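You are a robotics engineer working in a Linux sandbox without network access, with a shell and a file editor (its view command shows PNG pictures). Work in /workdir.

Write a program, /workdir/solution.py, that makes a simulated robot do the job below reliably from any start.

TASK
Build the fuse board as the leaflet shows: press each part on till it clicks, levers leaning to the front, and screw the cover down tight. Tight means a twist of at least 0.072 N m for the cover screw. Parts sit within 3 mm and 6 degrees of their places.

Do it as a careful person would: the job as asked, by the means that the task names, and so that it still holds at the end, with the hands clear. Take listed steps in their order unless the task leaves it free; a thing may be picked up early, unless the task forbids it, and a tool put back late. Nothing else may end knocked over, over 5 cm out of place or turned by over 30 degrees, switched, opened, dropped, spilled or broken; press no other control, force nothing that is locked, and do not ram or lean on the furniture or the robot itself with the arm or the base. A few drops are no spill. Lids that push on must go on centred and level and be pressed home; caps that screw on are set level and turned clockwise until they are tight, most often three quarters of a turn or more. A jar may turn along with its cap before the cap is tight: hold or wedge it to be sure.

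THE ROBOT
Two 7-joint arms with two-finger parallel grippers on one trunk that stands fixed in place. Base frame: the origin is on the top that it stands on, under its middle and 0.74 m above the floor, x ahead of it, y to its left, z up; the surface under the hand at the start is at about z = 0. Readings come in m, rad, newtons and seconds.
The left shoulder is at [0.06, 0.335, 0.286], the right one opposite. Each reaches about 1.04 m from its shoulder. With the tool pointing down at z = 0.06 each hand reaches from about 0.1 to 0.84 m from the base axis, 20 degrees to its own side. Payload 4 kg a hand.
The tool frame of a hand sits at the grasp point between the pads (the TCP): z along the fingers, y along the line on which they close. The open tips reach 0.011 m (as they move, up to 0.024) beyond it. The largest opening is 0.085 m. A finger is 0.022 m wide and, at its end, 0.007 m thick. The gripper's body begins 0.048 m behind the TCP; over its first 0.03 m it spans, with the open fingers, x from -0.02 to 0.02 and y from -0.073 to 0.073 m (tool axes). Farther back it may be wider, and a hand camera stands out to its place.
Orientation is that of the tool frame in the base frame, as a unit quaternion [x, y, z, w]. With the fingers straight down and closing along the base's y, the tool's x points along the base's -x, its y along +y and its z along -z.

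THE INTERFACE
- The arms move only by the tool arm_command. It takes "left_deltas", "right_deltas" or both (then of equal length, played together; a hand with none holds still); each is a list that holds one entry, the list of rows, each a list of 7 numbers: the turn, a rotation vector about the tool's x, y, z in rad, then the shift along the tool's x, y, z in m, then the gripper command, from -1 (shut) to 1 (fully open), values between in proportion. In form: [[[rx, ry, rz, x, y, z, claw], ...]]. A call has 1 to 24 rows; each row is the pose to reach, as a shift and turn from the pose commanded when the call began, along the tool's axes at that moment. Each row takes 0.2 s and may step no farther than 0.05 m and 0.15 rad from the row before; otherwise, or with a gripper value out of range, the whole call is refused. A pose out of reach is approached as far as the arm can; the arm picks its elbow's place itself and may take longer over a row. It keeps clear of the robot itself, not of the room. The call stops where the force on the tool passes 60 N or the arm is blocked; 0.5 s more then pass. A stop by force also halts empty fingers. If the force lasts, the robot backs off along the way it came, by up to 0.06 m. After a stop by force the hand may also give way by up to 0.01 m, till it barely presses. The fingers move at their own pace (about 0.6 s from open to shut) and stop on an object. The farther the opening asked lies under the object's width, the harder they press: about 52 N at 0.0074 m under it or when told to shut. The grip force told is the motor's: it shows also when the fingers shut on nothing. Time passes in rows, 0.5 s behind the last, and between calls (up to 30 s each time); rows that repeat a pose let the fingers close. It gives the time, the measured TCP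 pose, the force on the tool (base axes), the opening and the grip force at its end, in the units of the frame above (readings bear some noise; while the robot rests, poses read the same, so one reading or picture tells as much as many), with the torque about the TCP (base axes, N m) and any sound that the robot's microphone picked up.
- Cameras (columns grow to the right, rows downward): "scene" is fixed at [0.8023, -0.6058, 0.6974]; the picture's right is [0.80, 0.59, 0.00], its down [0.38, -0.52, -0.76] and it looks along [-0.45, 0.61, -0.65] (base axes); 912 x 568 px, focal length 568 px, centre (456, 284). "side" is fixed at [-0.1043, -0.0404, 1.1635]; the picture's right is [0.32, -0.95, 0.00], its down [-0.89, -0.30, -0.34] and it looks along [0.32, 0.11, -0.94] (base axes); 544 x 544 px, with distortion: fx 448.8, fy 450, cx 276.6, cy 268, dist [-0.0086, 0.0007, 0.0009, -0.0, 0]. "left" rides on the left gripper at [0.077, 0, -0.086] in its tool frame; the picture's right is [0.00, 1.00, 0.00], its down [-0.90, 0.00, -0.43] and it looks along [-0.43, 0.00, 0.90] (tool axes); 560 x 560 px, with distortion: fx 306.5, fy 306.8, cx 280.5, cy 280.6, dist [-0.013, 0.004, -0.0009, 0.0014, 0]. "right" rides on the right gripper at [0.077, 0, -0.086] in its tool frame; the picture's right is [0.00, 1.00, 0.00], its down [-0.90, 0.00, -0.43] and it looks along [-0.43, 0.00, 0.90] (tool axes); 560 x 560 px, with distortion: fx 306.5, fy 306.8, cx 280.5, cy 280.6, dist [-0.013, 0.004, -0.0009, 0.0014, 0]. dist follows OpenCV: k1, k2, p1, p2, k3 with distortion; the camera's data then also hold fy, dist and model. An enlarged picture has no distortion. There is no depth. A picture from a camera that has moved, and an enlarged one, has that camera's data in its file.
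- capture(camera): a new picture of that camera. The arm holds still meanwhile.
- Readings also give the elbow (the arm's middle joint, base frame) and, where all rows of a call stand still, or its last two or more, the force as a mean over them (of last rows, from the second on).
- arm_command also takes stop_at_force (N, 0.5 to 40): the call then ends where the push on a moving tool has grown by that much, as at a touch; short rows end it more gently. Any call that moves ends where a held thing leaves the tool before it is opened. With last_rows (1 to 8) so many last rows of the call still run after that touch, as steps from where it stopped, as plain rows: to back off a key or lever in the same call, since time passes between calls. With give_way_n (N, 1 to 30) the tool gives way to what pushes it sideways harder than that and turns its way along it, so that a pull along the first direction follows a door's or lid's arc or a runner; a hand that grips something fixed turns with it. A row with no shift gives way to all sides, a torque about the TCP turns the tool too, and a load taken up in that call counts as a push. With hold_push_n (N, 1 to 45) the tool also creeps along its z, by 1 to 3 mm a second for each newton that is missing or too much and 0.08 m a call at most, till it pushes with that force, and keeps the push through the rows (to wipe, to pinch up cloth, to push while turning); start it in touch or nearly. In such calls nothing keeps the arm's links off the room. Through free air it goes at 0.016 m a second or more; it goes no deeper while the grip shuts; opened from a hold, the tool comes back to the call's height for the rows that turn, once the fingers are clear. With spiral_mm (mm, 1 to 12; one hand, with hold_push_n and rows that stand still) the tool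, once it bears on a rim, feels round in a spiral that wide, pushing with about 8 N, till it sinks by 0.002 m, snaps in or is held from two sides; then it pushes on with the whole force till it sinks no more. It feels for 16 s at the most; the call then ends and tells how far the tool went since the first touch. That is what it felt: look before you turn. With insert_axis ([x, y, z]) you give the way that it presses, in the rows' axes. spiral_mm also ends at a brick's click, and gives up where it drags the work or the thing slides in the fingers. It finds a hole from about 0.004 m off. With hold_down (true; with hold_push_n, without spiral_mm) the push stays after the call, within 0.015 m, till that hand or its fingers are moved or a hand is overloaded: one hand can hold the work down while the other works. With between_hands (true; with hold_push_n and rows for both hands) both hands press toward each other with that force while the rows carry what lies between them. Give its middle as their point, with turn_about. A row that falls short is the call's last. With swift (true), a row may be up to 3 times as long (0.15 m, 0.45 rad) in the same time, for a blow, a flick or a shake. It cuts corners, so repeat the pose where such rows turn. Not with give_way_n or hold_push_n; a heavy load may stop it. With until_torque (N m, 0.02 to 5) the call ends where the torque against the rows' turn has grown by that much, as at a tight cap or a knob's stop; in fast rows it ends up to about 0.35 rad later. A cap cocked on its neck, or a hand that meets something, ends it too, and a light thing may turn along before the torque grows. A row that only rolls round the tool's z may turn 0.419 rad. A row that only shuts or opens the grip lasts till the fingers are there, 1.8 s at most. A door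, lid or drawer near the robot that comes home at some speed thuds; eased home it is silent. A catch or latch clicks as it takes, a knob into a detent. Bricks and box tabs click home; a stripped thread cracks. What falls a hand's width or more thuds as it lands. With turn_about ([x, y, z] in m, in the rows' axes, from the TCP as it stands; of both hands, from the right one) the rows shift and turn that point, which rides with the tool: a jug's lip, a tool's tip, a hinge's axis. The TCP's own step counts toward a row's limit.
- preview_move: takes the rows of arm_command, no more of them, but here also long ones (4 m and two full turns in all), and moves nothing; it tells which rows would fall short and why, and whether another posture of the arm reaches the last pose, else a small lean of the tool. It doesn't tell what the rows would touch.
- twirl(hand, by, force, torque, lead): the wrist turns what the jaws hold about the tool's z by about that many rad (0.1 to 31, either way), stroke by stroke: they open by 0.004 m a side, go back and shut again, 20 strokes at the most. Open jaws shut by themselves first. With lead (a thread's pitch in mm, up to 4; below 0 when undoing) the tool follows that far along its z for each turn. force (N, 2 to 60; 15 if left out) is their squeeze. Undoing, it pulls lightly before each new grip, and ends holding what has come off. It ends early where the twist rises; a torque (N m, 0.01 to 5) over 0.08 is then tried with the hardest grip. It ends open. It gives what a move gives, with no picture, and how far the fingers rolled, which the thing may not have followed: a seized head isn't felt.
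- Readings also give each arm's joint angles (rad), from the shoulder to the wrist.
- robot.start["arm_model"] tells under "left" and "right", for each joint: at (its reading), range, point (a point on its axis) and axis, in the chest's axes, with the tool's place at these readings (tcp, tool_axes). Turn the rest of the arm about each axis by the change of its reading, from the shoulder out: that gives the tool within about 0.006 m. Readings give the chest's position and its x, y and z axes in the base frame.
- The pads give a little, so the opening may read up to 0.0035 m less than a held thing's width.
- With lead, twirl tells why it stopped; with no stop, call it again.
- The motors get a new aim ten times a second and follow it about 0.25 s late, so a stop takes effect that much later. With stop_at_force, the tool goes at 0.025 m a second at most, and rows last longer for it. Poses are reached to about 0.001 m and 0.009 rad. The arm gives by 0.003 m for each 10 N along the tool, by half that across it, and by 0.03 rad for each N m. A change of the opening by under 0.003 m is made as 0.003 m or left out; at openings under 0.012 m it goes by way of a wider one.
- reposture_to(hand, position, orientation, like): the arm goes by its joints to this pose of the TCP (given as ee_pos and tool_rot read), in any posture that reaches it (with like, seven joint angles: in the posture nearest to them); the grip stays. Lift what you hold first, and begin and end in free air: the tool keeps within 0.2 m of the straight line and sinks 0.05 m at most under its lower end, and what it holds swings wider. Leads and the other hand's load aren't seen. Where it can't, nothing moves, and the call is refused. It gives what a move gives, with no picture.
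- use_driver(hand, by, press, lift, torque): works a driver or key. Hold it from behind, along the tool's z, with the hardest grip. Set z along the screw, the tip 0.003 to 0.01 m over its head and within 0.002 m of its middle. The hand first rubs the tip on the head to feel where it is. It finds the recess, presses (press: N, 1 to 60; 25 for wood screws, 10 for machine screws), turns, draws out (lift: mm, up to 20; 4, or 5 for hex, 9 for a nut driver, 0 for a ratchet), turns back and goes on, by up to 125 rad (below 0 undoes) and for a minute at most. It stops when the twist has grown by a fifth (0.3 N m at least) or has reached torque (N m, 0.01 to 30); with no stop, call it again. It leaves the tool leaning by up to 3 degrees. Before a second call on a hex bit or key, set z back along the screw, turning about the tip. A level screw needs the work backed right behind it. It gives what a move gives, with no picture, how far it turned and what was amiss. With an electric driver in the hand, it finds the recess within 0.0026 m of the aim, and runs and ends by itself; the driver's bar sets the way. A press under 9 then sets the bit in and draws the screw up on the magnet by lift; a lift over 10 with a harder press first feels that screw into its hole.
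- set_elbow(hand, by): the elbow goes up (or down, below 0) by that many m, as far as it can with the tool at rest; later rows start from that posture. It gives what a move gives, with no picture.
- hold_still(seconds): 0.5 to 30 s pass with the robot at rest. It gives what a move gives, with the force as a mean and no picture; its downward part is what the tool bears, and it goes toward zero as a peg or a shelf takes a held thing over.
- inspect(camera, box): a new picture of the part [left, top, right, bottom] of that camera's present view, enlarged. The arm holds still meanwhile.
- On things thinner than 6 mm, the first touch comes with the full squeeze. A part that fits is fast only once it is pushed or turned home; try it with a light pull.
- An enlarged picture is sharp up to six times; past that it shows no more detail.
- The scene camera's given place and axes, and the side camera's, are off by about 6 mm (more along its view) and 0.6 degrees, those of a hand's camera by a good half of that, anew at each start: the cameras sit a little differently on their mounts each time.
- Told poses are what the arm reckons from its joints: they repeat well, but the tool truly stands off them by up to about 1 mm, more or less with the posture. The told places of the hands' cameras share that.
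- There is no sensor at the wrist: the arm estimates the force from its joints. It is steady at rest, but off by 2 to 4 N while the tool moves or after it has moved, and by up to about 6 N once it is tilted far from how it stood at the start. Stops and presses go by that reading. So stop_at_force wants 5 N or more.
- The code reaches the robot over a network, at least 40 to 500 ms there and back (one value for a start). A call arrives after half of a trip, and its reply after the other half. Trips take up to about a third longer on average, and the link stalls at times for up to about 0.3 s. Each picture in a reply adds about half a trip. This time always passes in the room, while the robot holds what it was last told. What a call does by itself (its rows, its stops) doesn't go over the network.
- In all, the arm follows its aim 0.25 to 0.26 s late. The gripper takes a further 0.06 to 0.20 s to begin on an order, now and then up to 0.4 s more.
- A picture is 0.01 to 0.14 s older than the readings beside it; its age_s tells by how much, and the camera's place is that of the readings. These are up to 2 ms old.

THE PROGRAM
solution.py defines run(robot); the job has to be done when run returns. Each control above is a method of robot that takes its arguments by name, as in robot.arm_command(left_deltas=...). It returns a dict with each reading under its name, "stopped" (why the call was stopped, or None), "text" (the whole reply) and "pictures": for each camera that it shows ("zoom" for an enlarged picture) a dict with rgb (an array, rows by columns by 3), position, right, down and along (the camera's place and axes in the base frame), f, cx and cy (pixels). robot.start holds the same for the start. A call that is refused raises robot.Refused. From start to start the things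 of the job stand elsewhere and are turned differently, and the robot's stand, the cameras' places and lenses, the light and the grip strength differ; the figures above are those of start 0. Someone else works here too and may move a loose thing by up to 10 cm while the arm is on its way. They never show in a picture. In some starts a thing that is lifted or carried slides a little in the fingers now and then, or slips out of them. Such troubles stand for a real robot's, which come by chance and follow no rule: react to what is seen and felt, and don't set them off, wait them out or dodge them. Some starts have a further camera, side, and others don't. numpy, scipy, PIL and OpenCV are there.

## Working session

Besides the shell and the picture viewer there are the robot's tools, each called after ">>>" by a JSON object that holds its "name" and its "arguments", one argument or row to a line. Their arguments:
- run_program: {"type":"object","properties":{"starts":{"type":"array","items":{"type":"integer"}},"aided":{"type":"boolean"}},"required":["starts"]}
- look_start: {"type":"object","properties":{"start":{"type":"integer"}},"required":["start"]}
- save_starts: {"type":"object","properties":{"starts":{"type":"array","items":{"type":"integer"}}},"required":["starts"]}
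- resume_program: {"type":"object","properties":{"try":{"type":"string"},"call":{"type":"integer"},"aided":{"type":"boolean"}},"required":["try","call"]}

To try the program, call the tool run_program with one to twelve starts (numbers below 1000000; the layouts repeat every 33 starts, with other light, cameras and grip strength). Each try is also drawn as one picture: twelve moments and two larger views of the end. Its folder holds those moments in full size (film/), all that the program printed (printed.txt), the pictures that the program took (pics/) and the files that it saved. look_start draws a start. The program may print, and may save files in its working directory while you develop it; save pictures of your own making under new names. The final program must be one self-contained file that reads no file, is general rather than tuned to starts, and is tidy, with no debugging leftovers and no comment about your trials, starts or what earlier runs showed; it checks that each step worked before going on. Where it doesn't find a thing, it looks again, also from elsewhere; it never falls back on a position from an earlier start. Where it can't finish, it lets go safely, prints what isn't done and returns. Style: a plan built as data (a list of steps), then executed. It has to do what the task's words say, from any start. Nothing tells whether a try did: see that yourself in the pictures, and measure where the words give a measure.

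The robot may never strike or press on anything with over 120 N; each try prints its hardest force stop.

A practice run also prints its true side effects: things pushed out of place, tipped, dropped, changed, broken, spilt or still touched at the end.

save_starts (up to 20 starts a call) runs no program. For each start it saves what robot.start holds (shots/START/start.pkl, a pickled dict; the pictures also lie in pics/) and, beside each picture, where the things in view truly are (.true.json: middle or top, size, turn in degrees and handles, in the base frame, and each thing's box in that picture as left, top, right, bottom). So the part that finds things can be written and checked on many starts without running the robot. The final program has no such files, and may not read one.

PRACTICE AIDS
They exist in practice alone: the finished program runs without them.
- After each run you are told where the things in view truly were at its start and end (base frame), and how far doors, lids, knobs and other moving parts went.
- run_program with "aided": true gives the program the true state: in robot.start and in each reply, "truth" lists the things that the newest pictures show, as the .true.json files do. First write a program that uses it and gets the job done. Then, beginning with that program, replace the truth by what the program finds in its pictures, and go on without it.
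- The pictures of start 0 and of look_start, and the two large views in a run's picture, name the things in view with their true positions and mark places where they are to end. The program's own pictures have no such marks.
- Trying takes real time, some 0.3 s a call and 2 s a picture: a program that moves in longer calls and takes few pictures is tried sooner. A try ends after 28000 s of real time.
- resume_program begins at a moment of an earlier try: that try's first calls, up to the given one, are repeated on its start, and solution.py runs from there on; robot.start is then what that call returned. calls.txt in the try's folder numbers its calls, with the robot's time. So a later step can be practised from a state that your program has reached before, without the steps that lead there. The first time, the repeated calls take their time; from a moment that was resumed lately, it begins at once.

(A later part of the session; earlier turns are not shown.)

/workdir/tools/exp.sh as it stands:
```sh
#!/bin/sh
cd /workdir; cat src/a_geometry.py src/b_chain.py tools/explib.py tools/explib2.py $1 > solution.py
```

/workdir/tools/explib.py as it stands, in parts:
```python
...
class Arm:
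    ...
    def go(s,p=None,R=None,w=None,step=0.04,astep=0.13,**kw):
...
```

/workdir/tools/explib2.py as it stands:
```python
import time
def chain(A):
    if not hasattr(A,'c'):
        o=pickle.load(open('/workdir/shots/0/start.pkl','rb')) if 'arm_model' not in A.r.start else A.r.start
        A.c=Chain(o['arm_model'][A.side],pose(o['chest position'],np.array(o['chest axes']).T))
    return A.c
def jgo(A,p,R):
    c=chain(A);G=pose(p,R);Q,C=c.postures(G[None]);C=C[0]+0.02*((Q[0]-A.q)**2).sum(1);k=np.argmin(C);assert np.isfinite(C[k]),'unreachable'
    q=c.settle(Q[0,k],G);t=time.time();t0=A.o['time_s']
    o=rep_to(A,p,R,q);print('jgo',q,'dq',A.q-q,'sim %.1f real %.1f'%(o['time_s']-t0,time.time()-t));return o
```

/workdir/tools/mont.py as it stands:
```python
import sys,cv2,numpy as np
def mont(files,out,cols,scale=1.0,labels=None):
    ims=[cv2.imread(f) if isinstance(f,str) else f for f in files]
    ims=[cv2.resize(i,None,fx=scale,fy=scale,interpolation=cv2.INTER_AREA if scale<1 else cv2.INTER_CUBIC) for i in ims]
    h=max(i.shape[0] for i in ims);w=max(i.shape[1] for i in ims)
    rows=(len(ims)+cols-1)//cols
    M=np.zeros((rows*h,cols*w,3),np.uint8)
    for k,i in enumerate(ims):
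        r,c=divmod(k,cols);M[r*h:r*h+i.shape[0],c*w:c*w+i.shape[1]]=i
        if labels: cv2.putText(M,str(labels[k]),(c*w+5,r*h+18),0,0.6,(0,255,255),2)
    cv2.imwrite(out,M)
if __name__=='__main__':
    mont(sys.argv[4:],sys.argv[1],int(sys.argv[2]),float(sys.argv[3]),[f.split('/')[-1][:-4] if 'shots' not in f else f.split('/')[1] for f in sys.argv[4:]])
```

View /workdir/tmp/a.png

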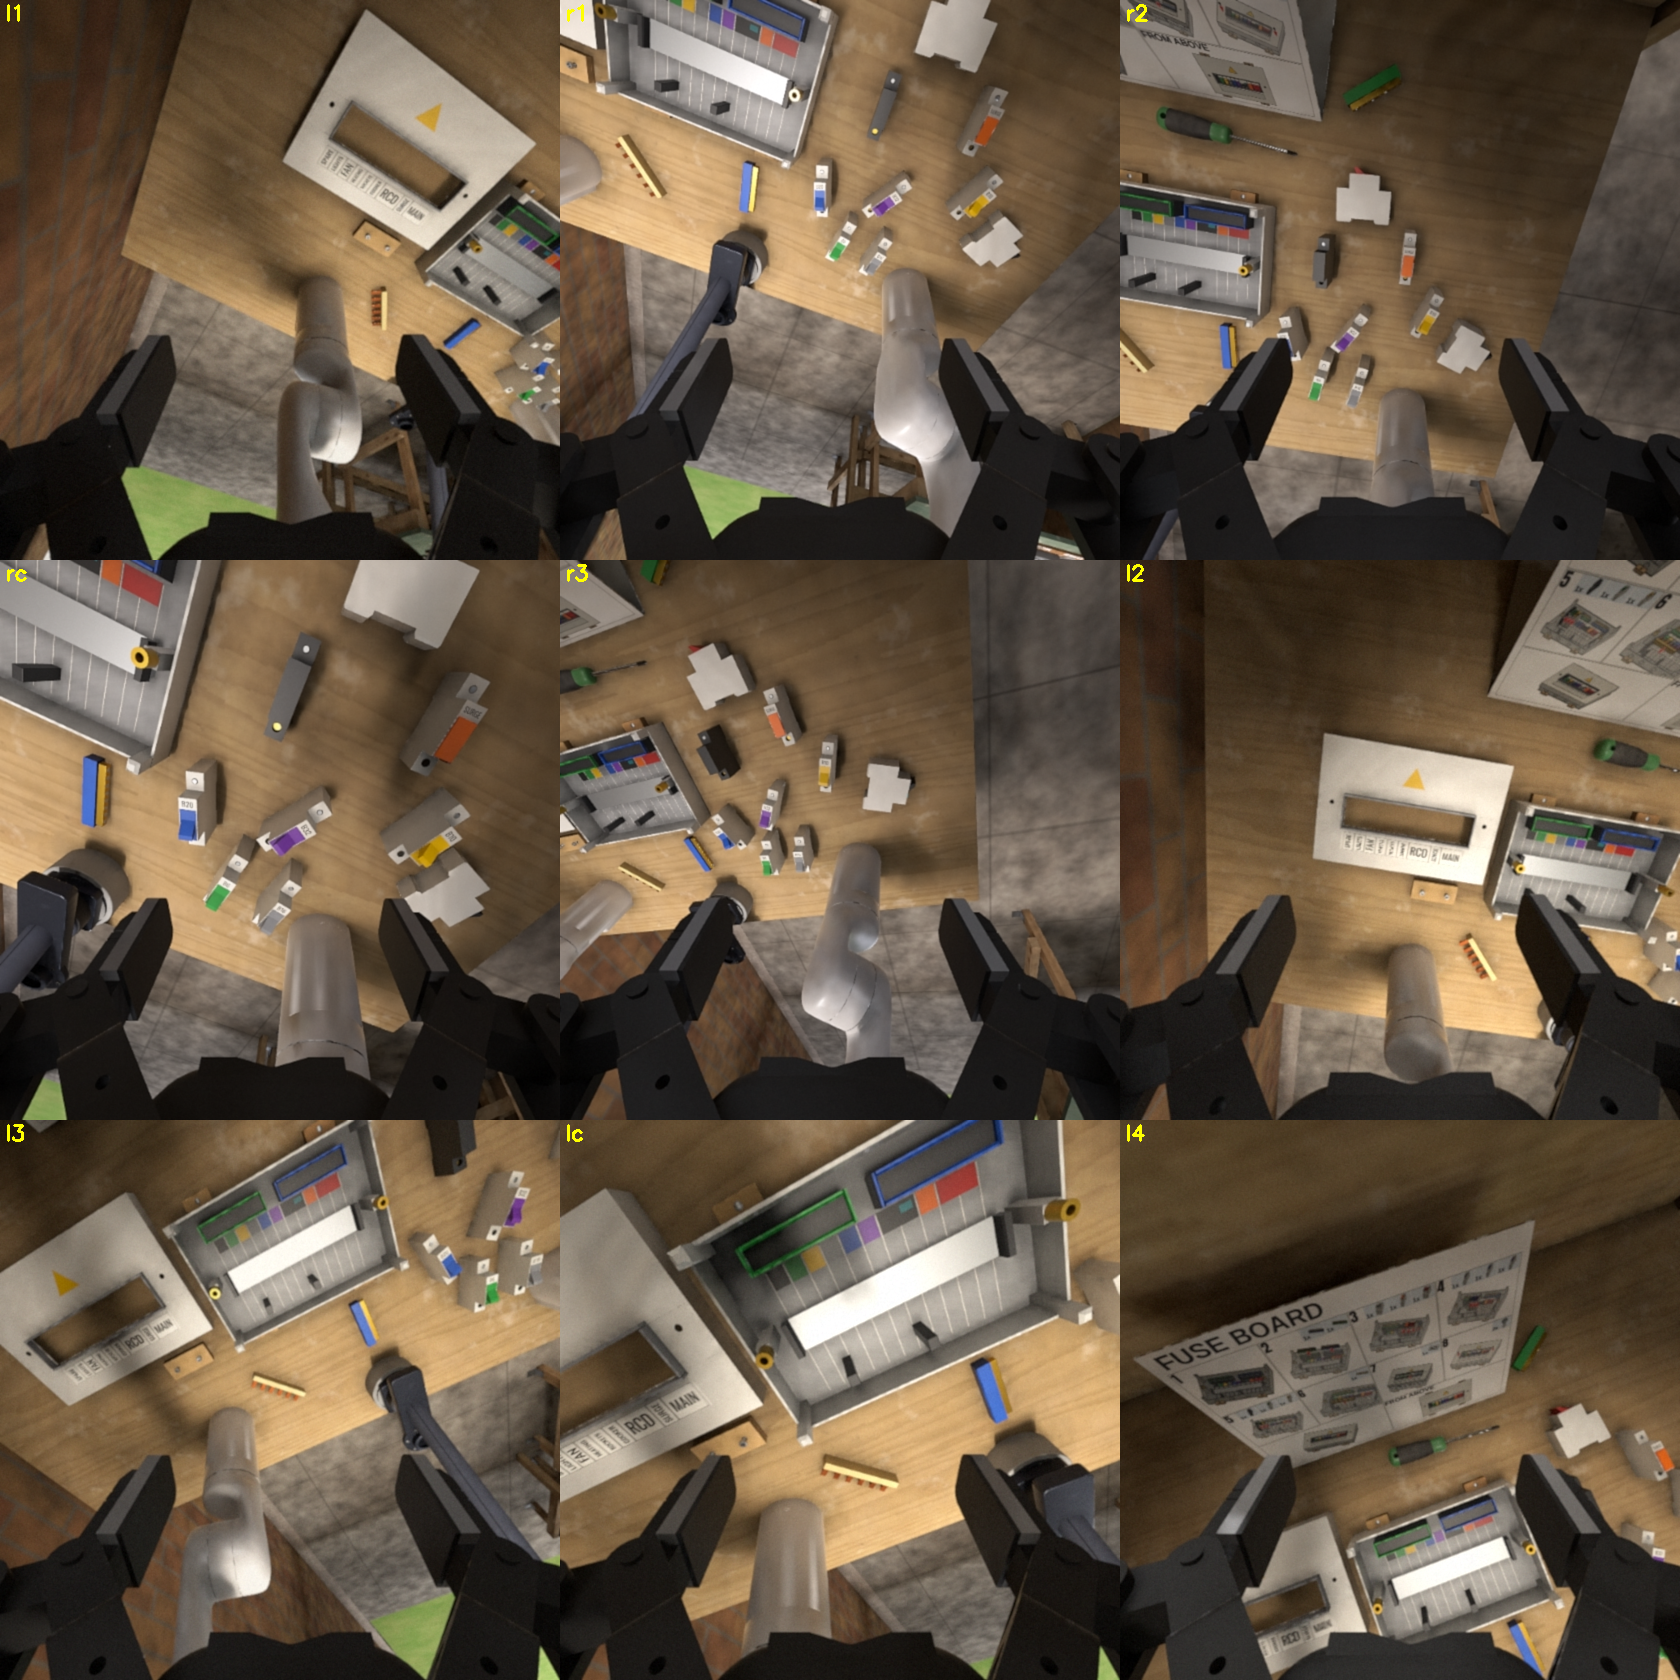

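>>> {"name": "run_program", "arguments": {
  "starts": [2,4,6,10,13,14,17,19,22,27,30,31],
  "aided": true
}}

```text
start 2: the program ran to its end; ended at 35 s after 26 calls; force stops 0; side effects: none; picture: runs/018_start2/film.png
truly, at the start (base frame, m): fuse board cover middle [0.412, 0.334, 0.025], turned -92.0 degrees; blank module middle [0.375, -0.196, 0.036], turned -75.0 degrees; green breaker middle [0.233, -0.275, 0.041], turned -100.0 degrees; yellow breaker middle [0.198, -0.434, 0.041], turned -94.0 degrees; grey breaker middle [0.213, -0.375, 0.041], turned -101.0 degrees; blue breaker middle [0.242, -0.199, 0.041], turned -108.0 degrees; purple breaker middle [0.188, -0.325, 0.041], turned -103.0 degrees; earth leakage trip middle [0.279, -0.537, 0.018], turned -151.0 degrees; surge module middle [0.348, -0.389, 0.037], turned -57.0 degrees; main isolator middle [0.089, -0.132, 0.018], turned -78.0 degrees; busbar middle [0.107, 0.158, 0.01], turned 146.0 degrees; green terminal bar middle [0.644, -0.378, 0.008], turned 103.0 degrees; blue terminal bar middle [0.542, -0.357, 0.008], turned -10.0 degrees; leaflet middle [0.654, -0.06, 0.133], turned -92.0 degrees; green screwdriver middle [0.49, -0.024, 0.015], turned -101.0 degrees
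truly, at the end (base frame, m): fuse board cover middle [0.412, 0.334, 0.025], turned -92.0 degrees; blank module middle [0.375, -0.196, 0.036], turned -75.0 degrees; green breaker middle [0.233, -0.275, 0.041], turned -100.0 degrees; yellow breaker middle [0.198, -0.434, 0.041], turned -94.0 degrees; grey breaker middle [0.213, -0.375, 0.041], turned -101.0 degrees; blue breaker middle [0.242, -0.199, 0.041], turned -108.0 degrees; purple breaker middle [0.188, -0.325, 0.041], turned -103.0 degrees; earth leakage trip middle [0.279, -0.537, 0.018], turned -151.0 degrees; surge module middle [0.348, -0.389, 0.037], turned -57.0 degrees; main isolator middle [0.089, -0.132, 0.018], turned -78.0 degrees; busbar middle [0.107, 0.158, 0.01], turned 146.0 degrees; green terminal bar middle [0.644, -0.378, 0.008], turned 103.0 degrees; blue terminal bar middle [0.542, -0.357, 0.008], turned -10.0 degrees; cover screw middle [0.226, 0.242, 0.016], turned -90.0 degrees; cover screw middle [0.226, 0.198, 0.016], turned -90.0 degrees; leaflet middle [0.654, -0.06, 0.133], turned -92.0 degrees
grip 48.3 0.0
grip 52.3 0.0
wall 1798495120.6537254 1798495157.5737925 sim 35.0

start 4: the program ran to its end; ended at 36 s after 25 calls; force stops 0; side effects: none; picture: runs/018_start4/film.png
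truly, at the start (base frame, m): fuse board cover middle [0.394, 0.519, 0.025], turned -83.0 degrees; blank module middle [0.457, 0.025, 0.036], turned -74.0 degrees; green breaker middle [0.128, -0.06, 0.041], turned -110.0 degrees; yellow breaker middle [0.141, -0.256, 0.041], turned -100.0 degrees; grey breaker middle [0.281, -0.232, 0.041], turned -107.0 degrees; blue breaker middle [0.251, -0.06, 0.041], turned -76.0 degrees; purple breaker middle [0.157, -0.144, 0.041], turned -91.0 degrees; earth leakage trip middle [0.013, -0.152, 0.018], turned 71.0 degrees; surge module middle [0.349, -0.182, 0.037], turned -84.0 degrees; main isolator middle [0.364, -0.035, 0.018], turned -157.0 degrees; busbar middle [0.12, 0.44, 0.01], turned 68.0 degrees; green terminal bar middle [0.419, -0.258, 0.008], turned 169.0 degrees; blue terminal bar middle [0.561, -0.143, 0.008], turned 59.0 degrees; green screwdriver middle [0.466, 0.236, 0.015], turned -95.0 degrees; leaflet middle [0.629, 0.134, 0.133], turned -91.0 degrees
truly, at the end (base frame, m): fuse board cover middle [0.394, 0.519, 0.025], turned -83.0 degrees; blank module middle [0.457, 0.025, 0.036], turned -74.0 degrees; green breaker middle [0.128, -0.06, 0.041], turned -110.0 degrees; yellow breaker middle [0.141, -0.256, 0.041], turned -100.0 degrees; grey breaker middle [0.281, -0.232, 0.041], turned -107.0 degrees; blue breaker middle [0.251, -0.06, 0.041], turned -76.0 degrees; purple breaker middle [0.157, -0.144, 0.041], turned -91.0 degrees; earth leakage trip middle [0.013, -0.152, 0.018], turned 71.0 degrees; surge module middle [0.349, -0.182, 0.037], turned -84.0 degrees; main isolator middle [0.364, -0.035, 0.018], turned -157.0 degrees; busbar middle [0.12, 0.44, 0.01], turned 68.0 degrees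; green terminal bar middle [0.419, -0.258, 0.008], turned 169.0 degrees; blue terminal bar middle [0.561, -0.143, 0.008], turned 59.0 degrees; leaflet middle [0.629, 0.134, 0.133], turned -91.0 degrees
grip 41.9 0.0
grip 41.9 0.0
wall 1798495140.2522268 1798495176.028632 sim 35.4

start 6: the program ran to its end; ended at 39 s after 25 calls; force stops 0; side effects: none; picture: runs/018_start6/film.png
truly, at the start (base frame, m): fuse board cover middle [0.383, 0.41, 0.025], turned -89.0 degrees; blank module middle [0.335, -0.156, 0.036], turned -97.0 degrees; green breaker middle [0.219, -0.17, 0.041], turned -86.0 degrees; yellow breaker middle [0.184, -0.35, 0.041], turned -87.0 degrees; grey breaker middle [0.248, -0.28, 0.041], turned -115.0 degrees; blue breaker middle [0.146, -0.063, 0.041], turned -92.0 degrees; purple breaker middle [0.234, -0.21, 0.041], turned -93.0 degrees; earth leakage trip middle [0.48, -0.271, 0.018], turned -49.0 degrees; surge module middle [0.367, -0.268, 0.037], turned -99.0 degrees; main isolator middle [0.12, 0.011, 0.018], turned 137.0 degrees; busbar middle [0.215, 0.445, 0.01], turned 122.0 degrees; green terminal bar middle [0.091, -0.233, 0.008], turned 139.0 degrees; blue terminal bar middle [0.368, -0.415, 0.008], turned -60.0 degrees; cover screw middle [0.225, 0.342, 0.016], turned -90.0 degrees; cover screw middle [0.225, 0.298, 0.016], turned -90.0 degrees; leaflet middle [0.649, 0.038, 0.133], turned -89.0 degrees
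truly, at the end (base frame, m): fuse board cover middle [0.383, 0.41, 0.025], turned -89.0 degrees; blank module middle [0.335, -0.156, 0.036], turned -97.0 degrees; green breaker middle [0.219, -0.17, 0.041], turned -86.0 degrees; yellow breaker middle [0.184, -0.35, 0.041], turned -87.0 degrees; grey breaker middle [0.248, -0.28, 0.041], turned -115.0 degrees; blue breaker middle [0.146, -0.063, 0.041], turned -92.0 degrees; purple breaker middle [0.234, -0.21, 0.041], turned -93.0 degrees; earth leakage trip middle [0.48, -0.271, 0.018], turned -49.0 degrees; surge module middle [0.367, -0.268, 0.037], turned -99.0 degrees; main isolator middle [0.12, 0.011, 0.018], turned 137.0 degrees; busbar middle [0.215, 0.445, 0.01], turned 122.0 degrees; green terminal bar middle [0.091, -0.233, 0.008], turned 139.0 degrees; blue terminal bar middle [0.368, -0.415, 0.008], turned -60.0 degrees; cover screw middle [0.225, 0.342, 0.016], turned -90.0 degrees; cover screw middle [0.225, 0.298, 0.016], turned -90.0 degrees; leaflet middle [0.649, 0.038, 0.133], turned -89.0 degrees
grip 36.0 0.0
grip 36.1 0.0
wall 1798495140.2558956 1798495179.0345356 sim 38.5

start 10: the program ran to its end; ended at 36 s after 25 calls; force stops 0; side effects: none; picture: runs/018_start10/film.png
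truly, at the start (base frame, m): fuse board cover middle [0.359, 0.484, 0.025], turned -93.0 degrees; blank module middle [0.294, -0.18, 0.036], turned -70.0 degrees; green breaker middle [0.133, -0.107, 0.041], turned -88.0 degrees; yellow breaker middle [0.083, -0.174, 0.041], turned -128.0 degrees; grey breaker middle [0.229, -0.263, 0.041], turned -86.0 degrees; blue breaker middle [0.238, -0.082, 0.041], turned -54.0 degrees; purple breaker middle [0.189, -0.158, 0.041], turned -104.0 degrees; earth leakage trip middle [0.193, -0.382, 0.018], turned -92.0 degrees; surge module middle [0.323, -0.301, 0.037], turned -91.0 degrees; main isolator middle [0.41, -0.139, 0.018], turned 150.0 degrees; busbar middle [0.029, 0.446, 0.01], turned -78.0 degrees; green terminal bar middle [0.478, -0.246, 0.008], turned 130.0 degrees; blue terminal bar middle [0.398, -0.044, 0.008], turned -165.0 degrees; cover screw middle [0.175, 0.392, 0.016], turned -90.0 degrees; cover screw middle [0.175, 0.348, 0.016], turned -90.0 degrees; leaflet middle [0.607, 0.121, 0.133], turned -91.0 degrees
truly, at the end (base frame, m): fuse board cover middle [0.359, 0.484, 0.025], turned -93.0 degrees; blank module middle [0.294, -0.18, 0.036], turned -70.0 degrees; green breaker middle [0.133, -0.107, 0.041], turned -88.0 degrees; yellow breaker middle [0.083, -0.174, 0.041], turned -128.0 degrees; grey breaker middle [0.229, -0.263, 0.041], turned -86.0 degrees; blue breaker middle [0.238, -0.082, 0.041], turned -54.0 degrees; purple breaker middle [0.189, -0.158, 0.041], turned -104.0 degrees; earth leakage trip middle [0.193, -0.382, 0.018], turned -92.0 degrees; surge module middle [0.323, -0.301, 0.037], turned -91.0 degrees; main isolator middle [0.41, -0.139, 0.018], turned 150.0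 degrees; busbar middle [0.029, 0.446, 0.01], turned -78.0 degrees; green terminal bar middle [0.478, -0.246, 0.008], turned 130.0 degrees; blue terminal bar middle [0.398, -0.044, 0.008], turned -165.0 degrees; cover screw middle [0.175, 0.392, 0.016], turned -90.0 degrees; cover screw middle [0.175, 0.348, 0.016], turned -90.0 degrees; leaflet middle [0.607, 0.121, 0.133], turned -91.0 degrees
grip 43.6 0.0
grip 43.7 0.0
wall 1798495120.4941368 1798495157.8727427 sim 35.2

start 13: the program ran to its end; ended at 37 s after 24 calls; force stops 0; side effects: none; picture: runs/018_start13/film.png
truly, at the start (base frame, m): fuse board cover middle [0.315, 0.588, 0.025], turned -92.0 degrees; blank module middle [0.269, -0.048, 0.036], turned -81.0 degrees; green breaker middle [0.163, -0.026, 0.041], turned -87.0 degrees; yellow breaker middle [0.104, -0.176, 0.041], turned -93.0 degrees; grey breaker middle [0.079, -0.078, 0.041], turned -66.0 degrees; blue breaker middle [0.152, 0.02, 0.041], turned -89.0 degrees; purple breaker middle [0.266, 0.041, 0.041], turned -94.0 degrees; earth leakage trip middle [0.33, -0.117, 0.041], turned -104.0 degrees; surge module middle [0.309, -0.182, 0.037], turned -90.0 degrees; main isolator middle [0.44, 0.026, 0.018], turned 103.0 degrees; busbar middle [-0.005, 0.65, 0.01], turned 90.0 degrees; green terminal bar middle [0.389, -0.295, 0.008], turned 84.0 degrees; blue terminal bar middle [0.505, -0.093, 0.008], turned -164.0 degrees; cover screw middle [0.175, 0.492, 0.016], turned -90.0 degrees; cover screw middle [0.175, 0.448, 0.016], turned -90.0 degrees; leaflet middle [0.578, 0.344, 0.133], turned -91.0 degrees
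truly, at the end (base frame, m): fuse board cover middle [0.315, 0.588, 0.025], turned -92.0 degrees; blank module middle [0.269, -0.048, 0.036], turned -81.0 degrees; green breaker middle [0.163, -0.026, 0.041], turned -87.0 degrees; yellow breaker middle [0.104, -0.176, 0.041], turned -93.0 degrees; grey breaker middle [0.079, -0.078, 0.041], turned -66.0 degrees; blue breaker middle [0.152, 0.02, 0.041], turned -89.0 degrees; purple breaker middle [0.266, 0.041, 0.041], turned -94.0 degrees; earth leakage trip middle [0.33, -0.117, 0.041], turned -104.0 degrees; surge module middle [0.309, -0.182, 0.037], turned -90.0 degrees; main isolator middle [0.44, 0.026, 0.018], turned 103.0 degrees; busbar middle [-0.005, 0.65, 0.01], turned 90.0 degrees; green terminal bar middle [0.389, -0.295, 0.008], turned 84.0 degrees; blue terminal bar middle [0.505, -0.093, 0.008], turned -164.0 degrees; cover screw middle [0.175, 0.492, 0.016], turned -90.0 degrees; cover screw middle [0.175, 0.448, 0.016], turned -90.0 degrees; leaflet middle [0.578, 0.344, 0.133], turned -91.0 degrees
grip 52.3 0.0
grip 52.1 0.0
wall 1798495119.7078755 1798495156.4584036 sim 36.6

start 14: the program ran to its end; ended at 37 s after 25 calls; force stops 0; side effects: none; picture: runs/018_start14/film.png
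truly, at the start (base frame, m): fuse board cover middle [0.453, 0.533, 0.025], turned 9.0 degrees; blank module middle [0.398, -0.117, 0.036], turned -103.0 degrees; green breaker middle [0.231, -0.087, 0.041], turned -85.0 degrees; yellow breaker middle [0.203, -0.28, 0.041], turned -78.0 degrees; grey breaker middle [0.107, -0.058, 0.041], turned -116.0 degrees; blue breaker middle [0.273, -0.045, 0.041], turned -97.0 degrees; purple breaker middle [0.333, -0.171, 0.041], turned -78.0 degrees; earth leakage trip middle [0.399, -0.018, 0.018], turned -43.0 degrees; surge module middle [0.359, -0.23, 0.037], turned -73.0 degrees; main isolator middle [0.122, -0.189, 0.018], turned 61.0 degrees; busbar middle [0.131, 0.547, 0.01], turned 83.0 degrees; green terminal bar middle [0.487, -0.059, 0.008], turned 97.0 degrees; blue terminal bar middle [0.52, -0.175, 0.008], turned -153.0 degrees; cover screw middle [0.225, 0.442, 0.016], turned -90.0 degrees; cover screw middle [0.225, 0.398, 0.016], turned -90.0 degrees; leaflet middle [0.629, 0.185, 0.133], turned -90.0 degrees
truly, at the end (base frame, m): fuse board cover middle [0.453, 0.533, 0.025], turned 9.0 degrees; blank module middle [0.398, -0.117, 0.036], turned -103.0 degrees; green breaker middle [0.231, -0.087, 0.041], turned -85.0 degrees; yellow breaker middle [0.203, -0.28, 0.041], turned -78.0 degrees; grey breaker middle [0.107, -0.058, 0.041], turned -116.0 degrees; blue breaker middle [0.273, -0.045, 0.041], turned -97.0 degrees; purple breaker middle [0.333, -0.171, 0.041], turned -78.0 degrees; earth leakage trip middle [0.399, -0.018, 0.018], turned -43.0 degrees; surge module middle [0.359, -0.23, 0.037], turned -73.0 degrees; main isolator middle [0.122, -0.189, 0.018], turned 61.0 degrees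; busbar middle [0.131, 0.547, 0.01], turned 83.0 degrees; green terminal bar middle [0.487, -0.059, 0.008], turned 97.0 degrees; blue terminal bar middle [0.52, -0.175, 0.008], turned -153.0 degrees; leaflet middle [0.629, 0.185, 0.133], turned -90.0 degrees; green screwdriver middle [0.488, 0.154, 0.015], turned -85.0 degrees
grip 32.4 0.0
grip 32.8 0.0
wall 1798495141.0268703 1798495177.636442 sim 36.8

start 17: the program ran to its end; ended at 42 s after 25 calls; force stops 0; side effects: none; picture: runs/018_start17/film.png
truly, at the start (base frame, m): fuse board cover middle [0.327, 0.481, 0.025], turned -90.0 degrees; blank module middle [0.246, -0.158, 0.036], turned -80.0 degrees; green breaker middle [0.302, -0.056, 0.041], turned -121.0 degrees; yellow breaker middle [0.185, -0.284, 0.041], turned -114.0 degrees; grey breaker middle [0.217, -0.223, 0.041], turned -104.0 degrees; blue breaker middle [0.106, 0.0, 0.041], turned -61.0 degrees; purple breaker middle [0.137, -0.079, 0.041], turned -92.0 degrees; earth leakage trip middle [0.034, -0.103, 0.018], turned 147.0 degrees; surge module middle [0.377, -0.285, 0.037], turned -86.0 degrees; main isolator middle [0.233, -0.39, 0.018], turned -32.0 degrees; busbar middle [-0.051, 0.405, 0.01], turned -7.0 degrees; green terminal bar middle [0.426, -0.189, 0.008], turned 172.0 degrees; blue terminal bar middle [0.563, -0.229, 0.008], turned 157.0 degrees; leaflet middle [0.588, 0.078, 0.133], turned -97.0 degrees; green screwdriver middle [0.417, 0.109, 0.015], turned -93.0 degrees
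truly, at the end (base frame, m): fuse board cover middle [0.327, 0.481, 0.025], turned -90.0 degrees; blank module middle [0.246, -0.158, 0.036], turned -80.0 degrees; green breaker middle [0.302, -0.056, 0.041], turned -121.0 degrees; yellow breaker middle [0.185, -0.284, 0.041], turned -114.0 degrees; grey breaker middle [0.217, -0.223, 0.041], turned -104.0 degrees; blue breaker middle [0.106, 0.0, 0.041], turned -61.0 degrees; purple breaker middle [0.137, -0.079, 0.041], turned -92.0 degrees; earth leakage trip middle [0.034, -0.103, 0.018], turned 147.0 degrees; surge module middle [0.377, -0.285, 0.037], turned -86.0 degrees; main isolator middle [0.233, -0.39, 0.018], turned -32.0 degrees; busbar middle [-0.051, 0.405, 0.01], turned -7.0 degrees; green terminal bar middle [0.426, -0.189, 0.008], turned 172.0 degrees; blue terminal bar middle [0.563, -0.229, 0.008], turned 157.0 degrees; cover screw middle [0.175, 0.392, 0.016], turned -90.0 degrees; cover screw middle [0.175, 0.348, 0.016], turned -90.0 degrees; leaflet middle [0.588, 0.078, 0.133], turned -97.0 degrees
grip 37.6 0.0
grip 34.3 0.0
wall 1798495161.824922 1798495200.650864 sim 41.1

start 19: the program ran to its end; ended at 43 s after 25 calls; force stops 0; side effects: none; picture: runs/018_start19/film.png
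truly, at the start (base frame, m): fuse board cover middle [0.377, 0.527, 0.025], turned -83.0 degrees; blank module middle [0.361, -0.079, 0.036], turned -115.0 degrees; green breaker middle [0.257, -0.068, 0.041], turned -95.0 degrees; yellow breaker middle [0.247, -0.232, 0.041], turned -112.0 degrees; grey breaker middle [0.252, -0.172, 0.041], turned -96.0 degrees; blue breaker middle [0.346, -0.001, 0.041], turned -115.0 degrees; purple breaker middle [0.244, -0.126, 0.041], turned -88.0 degrees; earth leakage trip middle [0.479, -0.063, 0.018], turned 120.0 degrees; surge module middle [0.385, -0.239, 0.037], turned -96.0 degrees; main isolator middle [0.114, 0.027, 0.018], turned -111.0 degrees; busbar middle [0.041, 0.463, 0.01], turned 90.0 degrees; green terminal bar middle [0.201, -0.333, 0.008], turned 104.0 degrees; blue terminal bar middle [0.155, -0.128, 0.008], turned 109.0 degrees; cover screw middle [0.225, 0.442, 0.016], turned -90.0 degrees; cover screw middle [0.225, 0.398, 0.016], turned -90.0 degrees; green screwdriver middle [0.475, 0.207, 0.015], turned -95.0 degrees
truly, at the end (base frame, m): fuse board cover middle [0.377, 0.527, 0.025], turned -83.0 degrees; blank module middle [0.361, -0.079, 0.036], turned -115.0 degrees; green breaker middle [0.257, -0.068, 0.041], turned -95.0 degrees; yellow breaker middle [0.247, -0.232, 0.041], turned -112.0 degrees; grey breaker middle [0.252, -0.172, 0.041], turned -96.0 degrees; blue breaker middle [0.346, -0.001, 0.041], turned -115.0 degrees; purple breaker middle [0.244, -0.126, 0.041], turned -88.0 degrees; earth leakage trip middle [0.479, -0.063, 0.018], turned 120.0 degrees; surge module middle [0.385, -0.239, 0.037], turned -96.0 degrees; main isolator middle [0.114, 0.027, 0.018],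 turned -111.0 degrees; busbar middle [0.041, 0.463, 0.01], turned 90.0 degrees; green terminal bar middle [0.201, -0.333, 0.008], turned 104.0 degrees; blue terminal bar middle [0.155, -0.128, 0.008], turned 109.0 degrees; leaflet middle [0.657, 0.185, 0.133], turned -92.0 degrees
grip 28.7 0.0
grip 30.7 0.0
no route
jgo [ 0.4562  0.0818  0.0014  1.3468 -0.1356  1.8397 -0.0376] dq [ 0.0638 -0.0048  0.0716  0.0062 -0.0044 -0.0037  0.0076] sim 6.7 real 5.1
wall 1798495158.2117784 1798495199.7449267 sim 42.5

start 22: the program ran to its end; ended at 36 s after 26 calls; force stops 0; side effects: none; picture: runs/018_start22/film.png
truly, at the start (base frame, m): fuse board cover middle [0.931, -0.098, 0.025], turned 172.0 degrees; blank module middle [0.329, 0.063, 0.036], turned -162.0 degrees; green breaker middle [0.417, 0.179, 0.041], turned 146.0 degrees; yellow breaker middle [0.142, 0.147, 0.041], turned -154.0 degrees; grey breaker middle [0.204, 0.169, 0.041], turned -174.0 degrees; blue breaker middle [0.385, 0.063, 0.041], turned 167.0 degrees; purple breaker middle [0.248, -0.007, 0.041], turned 176.0 degrees; earth leakage trip middle [0.423, -0.173, 0.018], turned -83.0 degrees; surge module middle [0.147, -0.043, 0.037], turned -153.0 degrees; main isolator middle [0.218, -0.186, 0.018], turned 118.0 degrees; busbar middle [0.882, 0.206, 0.01], turned 51.0 degrees; green terminal bar middle [0.309, -0.161, 0.008], turned -95.0 degrees; blue terminal bar middle [0.358, -0.046, 0.008], turned 79.0 degrees; cover screw middle [0.842, 0.074, 0.016], turned -180.0 degrees; cover screw middle [0.798, 0.074, 0.016], turned -180.0 degrees; leaflet middle [0.586, -0.348, 0.133], turned 178.0 degrees
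truly, at the end (base frame, m): fuse board cover middle [0.931, -0.098, 0.025], turned 172.0 degrees; blank module middle [0.329, 0.063, 0.036], turned -162.0 degrees; green breaker middle [0.417, 0.179, 0.041], turned 146.0 degrees; yellow breaker middle [0.142, 0.147, 0.041], turned -154.0 degrees; grey breaker middle [0.204, 0.169, 0.041], turned -174.0 degrees; blue breaker middle [0.385, 0.063, 0.041], turned 167.0 degrees; purple breaker middle [0.248, -0.007, 0.041], turned 176.0 degrees; earth leakage trip middle [0.423, -0.173, 0.018], turned -83.0 degrees; surge module middle [0.147, -0.043, 0.037], turned -153.0 degrees; main isolator middle [0.218, -0.186, 0.018], turned 118.0 degrees; busbar middle [0.882, 0.206, 0.01], turned 51.0 degrees; green terminal bar middle [0.309, -0.161, 0.008], turned -95.0 degrees; blue terminal bar middle [0.358, -0.046, 0.008], turned 79.0 degrees; cover screw middle [0.842, 0.074, 0.016], turned -180.0 degrees; cover screw middle [0.798, 0.074, 0.016], turned -180.0 degrees; leaflet middle [0.586, -0.348, 0.133], turned 178.0 degrees
grip 53.6 0.0
grip 47.9 0.0
wall 1798495140.7447147 1798495176.4573216 sim 36.1

start 27: the program ran to its end; ended at 30 s after 24 calls; force stops 0; side effects: none; picture: runs/018_start27/film.png
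truly, at the start (base frame, m): fuse board cover middle [0.393, 0.551, 0.025], turned 98.0 degrees; blank module middle [0.356, -0.095, 0.036], turned -90.0 degrees; green breaker middle [0.122, -0.023, 0.041], turned -61.0 degrees; yellow breaker middle [0.121, -0.144, 0.041], turned -98.0 degrees; grey breaker middle [0.124, -0.098, 0.041], turned -90.0 degrees; blue breaker middle [0.261, -0.027, 0.041], turned -70.0 degrees; purple breaker middle [0.346, -0.136, 0.041], turned -99.0 degrees; earth leakage trip middle [0.103, 0.108, 0.018], turned 161.0 degrees; surge module middle [0.434, -0.184, 0.037], turned -91.0 degrees; main isolator middle [0.395, -0.017, 0.018], turned 5.0 degrees; busbar middle [0.161, 0.251, 0.01], turned 88.0 degrees; green terminal bar middle [0.565, -0.114, 0.008], turned -171.0 degrees; blue terminal bar middle [0.538, -0.057, 0.008], turned 11.0 degrees; leaflet middle [0.632, 0.216, 0.133], turned -88.0 degrees; green screwdriver middle [0.492, 0.24, 0.015], turned -91.0 degrees
truly, at the end (base frame, m): fuse board cover middle [0.393, 0.551, 0.025], turned 98.0 degrees; blank module middle [0.356, -0.095, 0.036], turned -90.0 degrees; green breaker middle [0.122, -0.023, 0.041], turned -61.0 degrees; yellow breaker middle [0.121, -0.144, 0.041], turned -98.0 degrees; grey breaker middle [0.124, -0.098, 0.041], turned -90.0 degrees; blue breaker middle [0.261, -0.027, 0.041], turned -70.0 degrees; purple breaker middle [0.346, -0.136, 0.041], turned -99.0 degrees; earth leakage trip middle [0.103, 0.108, 0.018], turned 161.0 degrees; surge module middle [0.434, -0.184, 0.037], turned -91.0 degrees; main isolator middle [0.395, -0.017, 0.018], turned 5.0 degrees; busbar middle [0.161, 0.251, 0.01], turned 88.0 degrees; green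 terminal bar middle [0.565, -0.114, 0.008], turned -171.0 degrees; blue terminal bar middle [0.538, -0.057, 0.008], turned 11.0 degrees; leaflet middle [0.632, 0.216, 0.133], turned -88.0 degrees
grip 51.5 0.0
grip 52.0 0.0
wall 1798495160.9640074 1798495191.6599464 sim 29.8

start 30: the program ran to its end; ended at 32 s after 24 calls; force stops 0; side effects: none; picture: runs/018_start30/film.png
truly, at the start (base frame, m): fuse board cover middle [0.313, 0.585, 0.025], turned -88.0 degrees; blank module middle [0.24, -0.081, 0.036], turned -120.0 degrees; green breaker middle [0.123, -0.017, 0.041], turned -79.0 degrees; yellow breaker middle [0.064, -0.113, 0.041], turned -94.0 degrees; grey breaker middle [0.213, -0.188, 0.041], turned -98.0 degrees; blue breaker middle [0.229, 0.036, 0.041], turned -85.0 degrees; purple breaker middle [0.085, -0.075, 0.041], turned -94.0 degrees; earth leakage trip middle [0.214, -0.31, 0.018], turned -44.0 degrees; surge module middle [0.34, -0.102, 0.037], turned -121.0 degrees; main isolator middle [0.465, -0.05, 0.018], turned -112.0 degrees; busbar middle [0.073, 0.465, 0.01], turned 85.0 degrees; green terminal bar middle [0.484, -0.212, 0.008], turned -140.0 degrees; blue terminal bar middle [0.341, 0.029, 0.008], turned 28.0 degrees; cover screw middle [0.175, 0.492, 0.016], turned -90.0 degrees; cover screw middle [0.175, 0.448, 0.016], turned -90.0 degrees; leaflet middle [0.575, 0.291, 0.133], turned -91.0 degrees
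truly, at the end (base frame, m): fuse board cover middle [0.313, 0.585, 0.025], turned -88.0 degrees; blank module middle [0.24, -0.081, 0.036], turned -120.0 degrees; green breaker middle [0.123, -0.017, 0.041], turned -79.0 degrees; yellow breaker middle [0.064, -0.113, 0.041], turned -94.0 degrees; grey breaker middle [0.213, -0.188, 0.041], turned -98.0 degrees; blue breaker middle [0.229, 0.036, 0.041], turned -85.0 degrees; purple breaker middle [0.085, -0.075, 0.041], turned -94.0 degrees; earth leakage trip middle [0.214, -0.31, 0.018], turned -44.0 degrees; surge module middle [0.34, -0.102, 0.037], turned -121.0 degrees; main isolator middle [0.465, -0.05, 0.018], turned -112.0 degrees; busbar middle [0.073, 0.465, 0.01], turned 85.0 degrees; green terminal bar middle [0.484, -0.212, 0.008], turned -140.0 degrees; blue terminal bar middle [0.341, 0.029, 0.008], turned 28.0 degrees; cover screw middle [0.175, 0.492, 0.016], turned -90.0 degrees; cover screw middle [0.175, 0.448, 0.016], turned -90.0 degrees; leaflet middle [0.575, 0.291, 0.133], turned -91.0 degrees
grip 26.9 0.0
grip 20.4 0.0
wall 1798495158.2293758 1798495190.5157392 sim 32.3

start 31: the program ran to its end; ended at 33 s after 24 calls; force stops 0; side effects: none; picture: runs/018_start31/film.png
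truly, at the start (base frame, m): fuse board cover middle [0.308, 0.57, 0.025], turned -89.0 degrees; blank module middle [0.39, 0.072, 0.036], turned -83.0 degrees; green breaker middle [0.11, -0.021, 0.041], turned -98.0 degrees; yellow breaker middle [0.148, -0.221, 0.041], turned -65.0 degrees; grey breaker middle [0.059, -0.135, 0.041], turned -81.0 degrees; blue breaker middle [0.279, 0.02, 0.041], turned -125.0 degrees; purple breaker middle [0.167, -0.069, 0.041], turned -104.0 degrees; earth leakage trip middle [0.394, -0.247, 0.018], turned 92.0 degrees; surge module middle [0.325, -0.105, 0.037], turned -86.0 degrees; main isolator middle [0.041, 0.13, 0.018], turned -134.0 degrees; busbar middle [-0.023, 0.429, 0.01], turned 93.0 degrees; green terminal bar middle [0.291, -0.261, 0.008], turned 79.0 degrees; blue terminal bar middle [0.428, -0.094, 0.008], turned 97.0 degrees; cover screw middle [0.175, 0.492, 0.016], turned -90.0 degrees; cover screw middle [0.175, 0.448, 0.016], turned -90.0 degrees; green screwdriver middle [0.423, 0.294, 0.015], turned -89.0 degrees
truly, at the end (base frame, m): fuse board cover middle [0.308, 0.57, 0.025], turned -89.0 degrees; blank module middle [0.39, 0.072, 0.036], turned -83.0 degrees; green breaker middle [0.11, -0.021, 0.041], turned -98.0 degrees; yellow breaker middle [0.148, -0.221, 0.041], turned -65.0 degrees; grey breaker middle [0.059, -0.135, 0.041], turned -81.0 degrees; blue breaker middle [0.279, 0.02, 0.041], turned -125.0 degrees; purple breaker middle [0.167, -0.069, 0.041], turned -104.0 degrees; earth leakage trip middle [0.394, -0.247, 0.018], turned 92.0 degrees; surge module middle [0.325, -0.105, 0.037], turned -86.0 degrees; main isolator middle [0.041, 0.13, 0.018], turned -134.0 degrees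; busbar middle [-0.023, 0.429, 0.01], turned 93.0 degrees; green terminal bar middle [0.291, -0.261, 0.008], turned 79.0 degrees; blue terminal bar middle [0.428, -0.094, 0.008], turned 97.0 degrees; cover screw middle [0.175, 0.492, 0.016], turned -90.0 degrees; cover screw middle [0.175, 0.448, 0.016], turned -90.0 degrees; leaflet middle [0.605, 0.195, 0.133], turned -88.0 degrees
grip 47.5 0.0
grip 43.7 0.0
wall 1798495120.4468586 1798495153.6901598 sim 32.5
```

```bash
cd /workdir
cat > tmp/e5.py <<'E'
def run(robot):
    A=Arm(robot,'left');o=A.go(w=0);f=[o['left_gripper_force']]
    for k in range(4): f.append(robot.hold_still(seconds=0.7)['left_gripper_force'])
    print('grip',f)
E
tools/exp.sh tmp/e5.py
```

```text
(no output)
```

>>> {"name": "run_program", "arguments": {
  "starts": [30,19,14],
  "aided": true
}}

```text
start 30: the program ran to its end; ended at 7 s after 5 calls; force stops 0; side effects: none; picture: runs/019_start30/film.png
truly, at the start (base frame, m): fuse board cover middle [0.313, 0.585, 0.025], turned -88.0 degrees; blank module middle [0.24, -0.081, 0.036], turned -120.0 degrees; green breaker middle [0.123, -0.017, 0.041], turned -79.0 degrees; yellow breaker middle [0.064, -0.113, 0.041], turned -94.0 degrees; grey breaker middle [0.213, -0.188, 0.041], turned -98.0 degrees; blue breaker middle [0.229, 0.036, 0.041], turned -85.0 degrees; purple breaker middle [0.085, -0.075, 0.041], turned -94.0 degrees; earth leakage trip middle [0.214, -0.31, 0.018], turned -44.0 degrees; surge module middle [0.34, -0.102, 0.037], turned -121.0 degrees; main isolator middle [0.465, -0.05, 0.018], turned -112.0 degrees; busbar middle [0.073, 0.465, 0.01], turned 85.0 degrees; green terminal bar middle [0.484, -0.212, 0.008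], turned -140.0 degrees; blue terminal bar middle [0.341, 0.029, 0.008], turned 28.0 degrees; cover screw middle [0.175, 0.492, 0.016], turned -90.0 degrees; cover screw middle [0.175, 0.448, 0.016], turned -90.0 degrees; leaflet middle [0.575, 0.291, 0.133], turned -91.0 degrees
truly, at the end (base frame, m): fuse board cover middle [0.313, 0.585, 0.025], turned -88.0 degrees; blank module middle [0.24, -0.081, 0.036], turned -120.0 degrees; green breaker middle [0.123, -0.017, 0.041], turned -79.0 degrees; yellow breaker middle [0.064, -0.113, 0.041], turned -94.0 degrees; grey breaker middle [0.213, -0.188, 0.041], turned -98.0 degrees; blue breaker middle [0.229, 0.036, 0.041], turned -85.0 degrees; purple breaker middle [0.085, -0.075, 0.041], turned -94.0 degrees; earth leakage trip middle [0.214, -0.31, 0.018], turned -44.0 degrees; surge module middle [0.34, -0.102, 0.037], turned -121.0 degrees; main isolator middle [0.465, -0.05, 0.018], turned -112.0 degrees; busbar middle [0.073, 0.465, 0.01], turned 85.0 degrees; green terminal bar middle [0.484, -0.212, 0.008], turned -140.0 degrees; blue terminal bar middle [0.341, 0.029, 0.008], turned 28.0 degrees; cover screw middle [0.175, 0.492, 0.016], turned -90.0 degrees; cover screw middle [0.175, 0.448, 0.016], turned -90.0 degrees; leaflet middle [0.575, 0.291, 0.133], turned -91.0 degrees
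grip [27.8, 27.5, 27.5, 27.6, 27.5]

start 19: the program ran to its end; ended at 8 s after 5 calls; force stops 0; side effects: none; picture: runs/019_start19/film.png
truly, at the start (base frame, m): fuse board cover middle [0.377, 0.527, 0.025], turned -83.0 degrees; blank module middle [0.361, -0.079, 0.036], turned -115.0 degrees; green breaker middle [0.257, -0.068, 0.041], turned -95.0 degrees; yellow breaker middle [0.247, -0.232, 0.041], turned -112.0 degrees; grey breaker middle [0.252, -0.172, 0.041], turned -96.0 degrees; blue breaker middle [0.346, -0.001, 0.041], turned -115.0 degrees; purple breaker middle [0.244, -0.126, 0.041], turned -88.0 degrees; earth leakage trip middle [0.479, -0.063, 0.018], turned 120.0 degrees; surge module middle [0.385, -0.239, 0.037], turned -96.0 degrees; main isolator middle [0.114, 0.027, 0.018], turned -111.0 degrees; busbar middle [0.041, 0.463, 0.01], turned 90.0 degrees; green terminal bar middle [0.201, -0.333, 0.008], turned 104.0 degrees; blue terminal bar middle [0.155, -0.128, 0.008], turned 109.0 degrees; cover screw middle [0.225, 0.442, 0.016], turned -90.0 degrees; cover screw middle [0.225, 0.398, 0.016], turned -90.0 degrees; green screwdriver middle [0.475, 0.207, 0.015], turned -95.0 degrees
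truly, at the end (base frame, m): fuse board cover middle [0.377, 0.527, 0.025], turned -83.0 degrees; blank module middle [0.361, -0.079, 0.036], turned -115.0 degrees; green breaker middle [0.257, -0.068, 0.041], turned -95.0 degrees; yellow breaker middle [0.247, -0.232, 0.041], turned -112.0 degrees; grey breaker middle [0.252, -0.172, 0.041], turned -96.0 degrees; blue breaker middle [0.346, -0.001, 0.041], turned -115.0 degrees; purple breaker middle [0.244, -0.126, 0.041], turned -88.0 degrees; earth leakage trip middle [0.479, -0.063, 0.018], turned 120.0 degrees; surge module middle [0.385, -0.239, 0.037], turned -96.0 degrees; main isolator middle [0.114, 0.027, 0.018], turned -111.0 degrees; busbar middle [0.041, 0.463, 0.01], turned 90.0 degrees; green terminal bar middle [0.201, -0.333, 0.008], turned 104.0 degrees; blue terminal bar middle [0.155, -0.128, 0.008], turned 109.0 degrees; cover screw middle [0.225, 0.442, 0.016], turned -90.0 degrees; cover screw middle [0.225, 0.398, 0.016], turned -90.0 degrees; green screwdriver middle [0.475, 0.207, 0.015], turned -95.0 degrees
grip [28.5, 28.9, 28.4, 28.5, 28.5]

start 14: the program ran to its end; ended at 7 s after 5 calls; force stops 0; side effects: none; picture: runs/019_start14/film.png
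truly, at the start (base frame, m): fuse board cover middle [0.453, 0.533, 0.025], turned 9.0 degrees; blank module middle [0.398, -0.117, 0.036], turned -103.0 degrees; green breaker middle [0.231, -0.087, 0.041], turned -85.0 degrees; yellow breaker middle [0.203, -0.28, 0.041], turned -78.0 degrees; grey breaker middle [0.107, -0.058, 0.041], turned -116.0 degrees; blue breaker middle [0.273, -0.045, 0.041], turned -97.0 degrees; purple breaker middle [0.333, -0.171, 0.041], turned -78.0 degrees; earth leakage trip middle [0.399, -0.018, 0.018], turned -43.0 degrees; surge module middle [0.359, -0.23, 0.037], turned -73.0 degrees; main isolator middle [0.122, -0.189, 0.018], turned 61.0 degrees; busbar middle [0.131, 0.547, 0.01], turned 83.0 degrees; green terminal bar middle [0.487, -0.059, 0.008], turned 97.0 degrees; blue terminal bar middle [0.52, -0.175, 0.008], turned -153.0 degrees; cover screw middle [0.225, 0.442, 0.016], turned -90.0 degrees; cover screw middle [0.225, 0.398, 0.016], turned -90.0 degrees; leaflet middle [0.629, 0.185, 0.133], turned -90.0 degrees
truly, at the end (base frame, m): fuse board cover middle [0.453, 0.533, 0.025], turned 9.0 degrees; blank module middle [0.398, -0.117, 0.036], turned -103.0 degrees; green breaker middle [0.231, -0.087, 0.041], turned -85.0 degrees; yellow breaker middle [0.203, -0.28, 0.041], turned -78.0 degrees; grey breaker middle [0.107, -0.058, 0.041], turned -116.0 degrees; blue breaker middle [0.273, -0.045, 0.041], turned -97.0 degrees; purple breaker middle [0.333, -0.171, 0.041], turned -78.0 degrees; earth leakage trip middle [0.399, -0.018, 0.018], turned -43.0 degrees; surge module middle [0.359, -0.23, 0.037], turned -73.0 degrees; main isolator middle [0.122, -0.189, 0.018], turned 61.0 degrees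; busbar middle [0.131, 0.547, 0.01], turned 83.0 degrees; green terminal bar middle [0.487, -0.059, 0.008], turned 97.0 degrees; blue terminal bar middle [0.52, -0.175, 0.008], turned -153.0 degrees; cover screw middle [0.225, 0.442, 0.016], turned -90.0 degrees; cover screw middle [0.225, 0.398, 0.016], turned -90.0 degrees; leaflet middle [0.629, 0.185, 0.133], turned -90.0 degrees
grip [32.1, 31.7, 31.8, 31.7, 32.1]
```

```bash
cd /workdir
python - <<'E'
import pickle,sys
sys.path.insert(0,'tools')
from mont import mont
L=pickle.load(open('runs/005_start0/log.pkl','rb'))
print([(i,l['tag']) for i,l in enumerate(L)])
sel=[2,9,18,30,32,34,40,44,46,48,50,56]
mont([L[i]['pic']['rgb'][:,:,::-1].copy() for i in sel],'tmp/a.png',4,0.8,[f"{i} {L[i]['tag']}" for i in sel])
E
```

```text
[(0, 'box0'), (1, 'box0z'), (2, 'box0z'), (3, 'box0z'), (4, 'box0z'), (5, 'box2'), (6, 'box2z'), (7, 'box2z'), (8, 'box2z'), (9, 'box2z'), (10, 'box3'), (11, 'box3z'), (12, 'box3z'), (13, 'box3z'), (14, 'box3z'), (15, 'box4'), (16, 'box4z'), (17, 'box4z'), (18, 'box4z'), (19, 'box4z'), (20, 'cov0'), (21, 'cov0z'), (22, 'cov0z'), (23, 'cov0z'), (24, 'cov0z'), (25, 'cov2'), (26, 'cov2z'), (27, 'scr0'), (28, 'scr0z'), (29, 'scr1'), (30, 'scr1z'), (31, 'bus0'), (32, 'bus0z'), (33, 'bus1'), (34, 'bus1z'), (35, 'pur0'), (36, 'pur0z'), (37, 'pur1'), (38, 'pur1z'), (39, 'pur2'), (40, 'pur2z'), (41, 'rcd0'), (42, 'rcd0z'), (43, 'rcd2'), (44, 'rcd2z'), (45, 'rcd3'), (46, 'rcd3z'), (47, 'iso0'), (48, 'iso0z'), (49, 'iso1'), (50, 'iso1z'), (51, 'sur0'), (52, 'sur0z'), (53, 'sur1'), (54, 'sur1z'), (55, 'bla0'), (56, 'bla0z'), (57, 'bla1'), (58, 'bla1z'), (59, 'gre0'), (60, 'gre0z'), (61, 'gre1'), (62, 'gre1z'), (63, 'gre2'), (64, 'gre2z')]
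```

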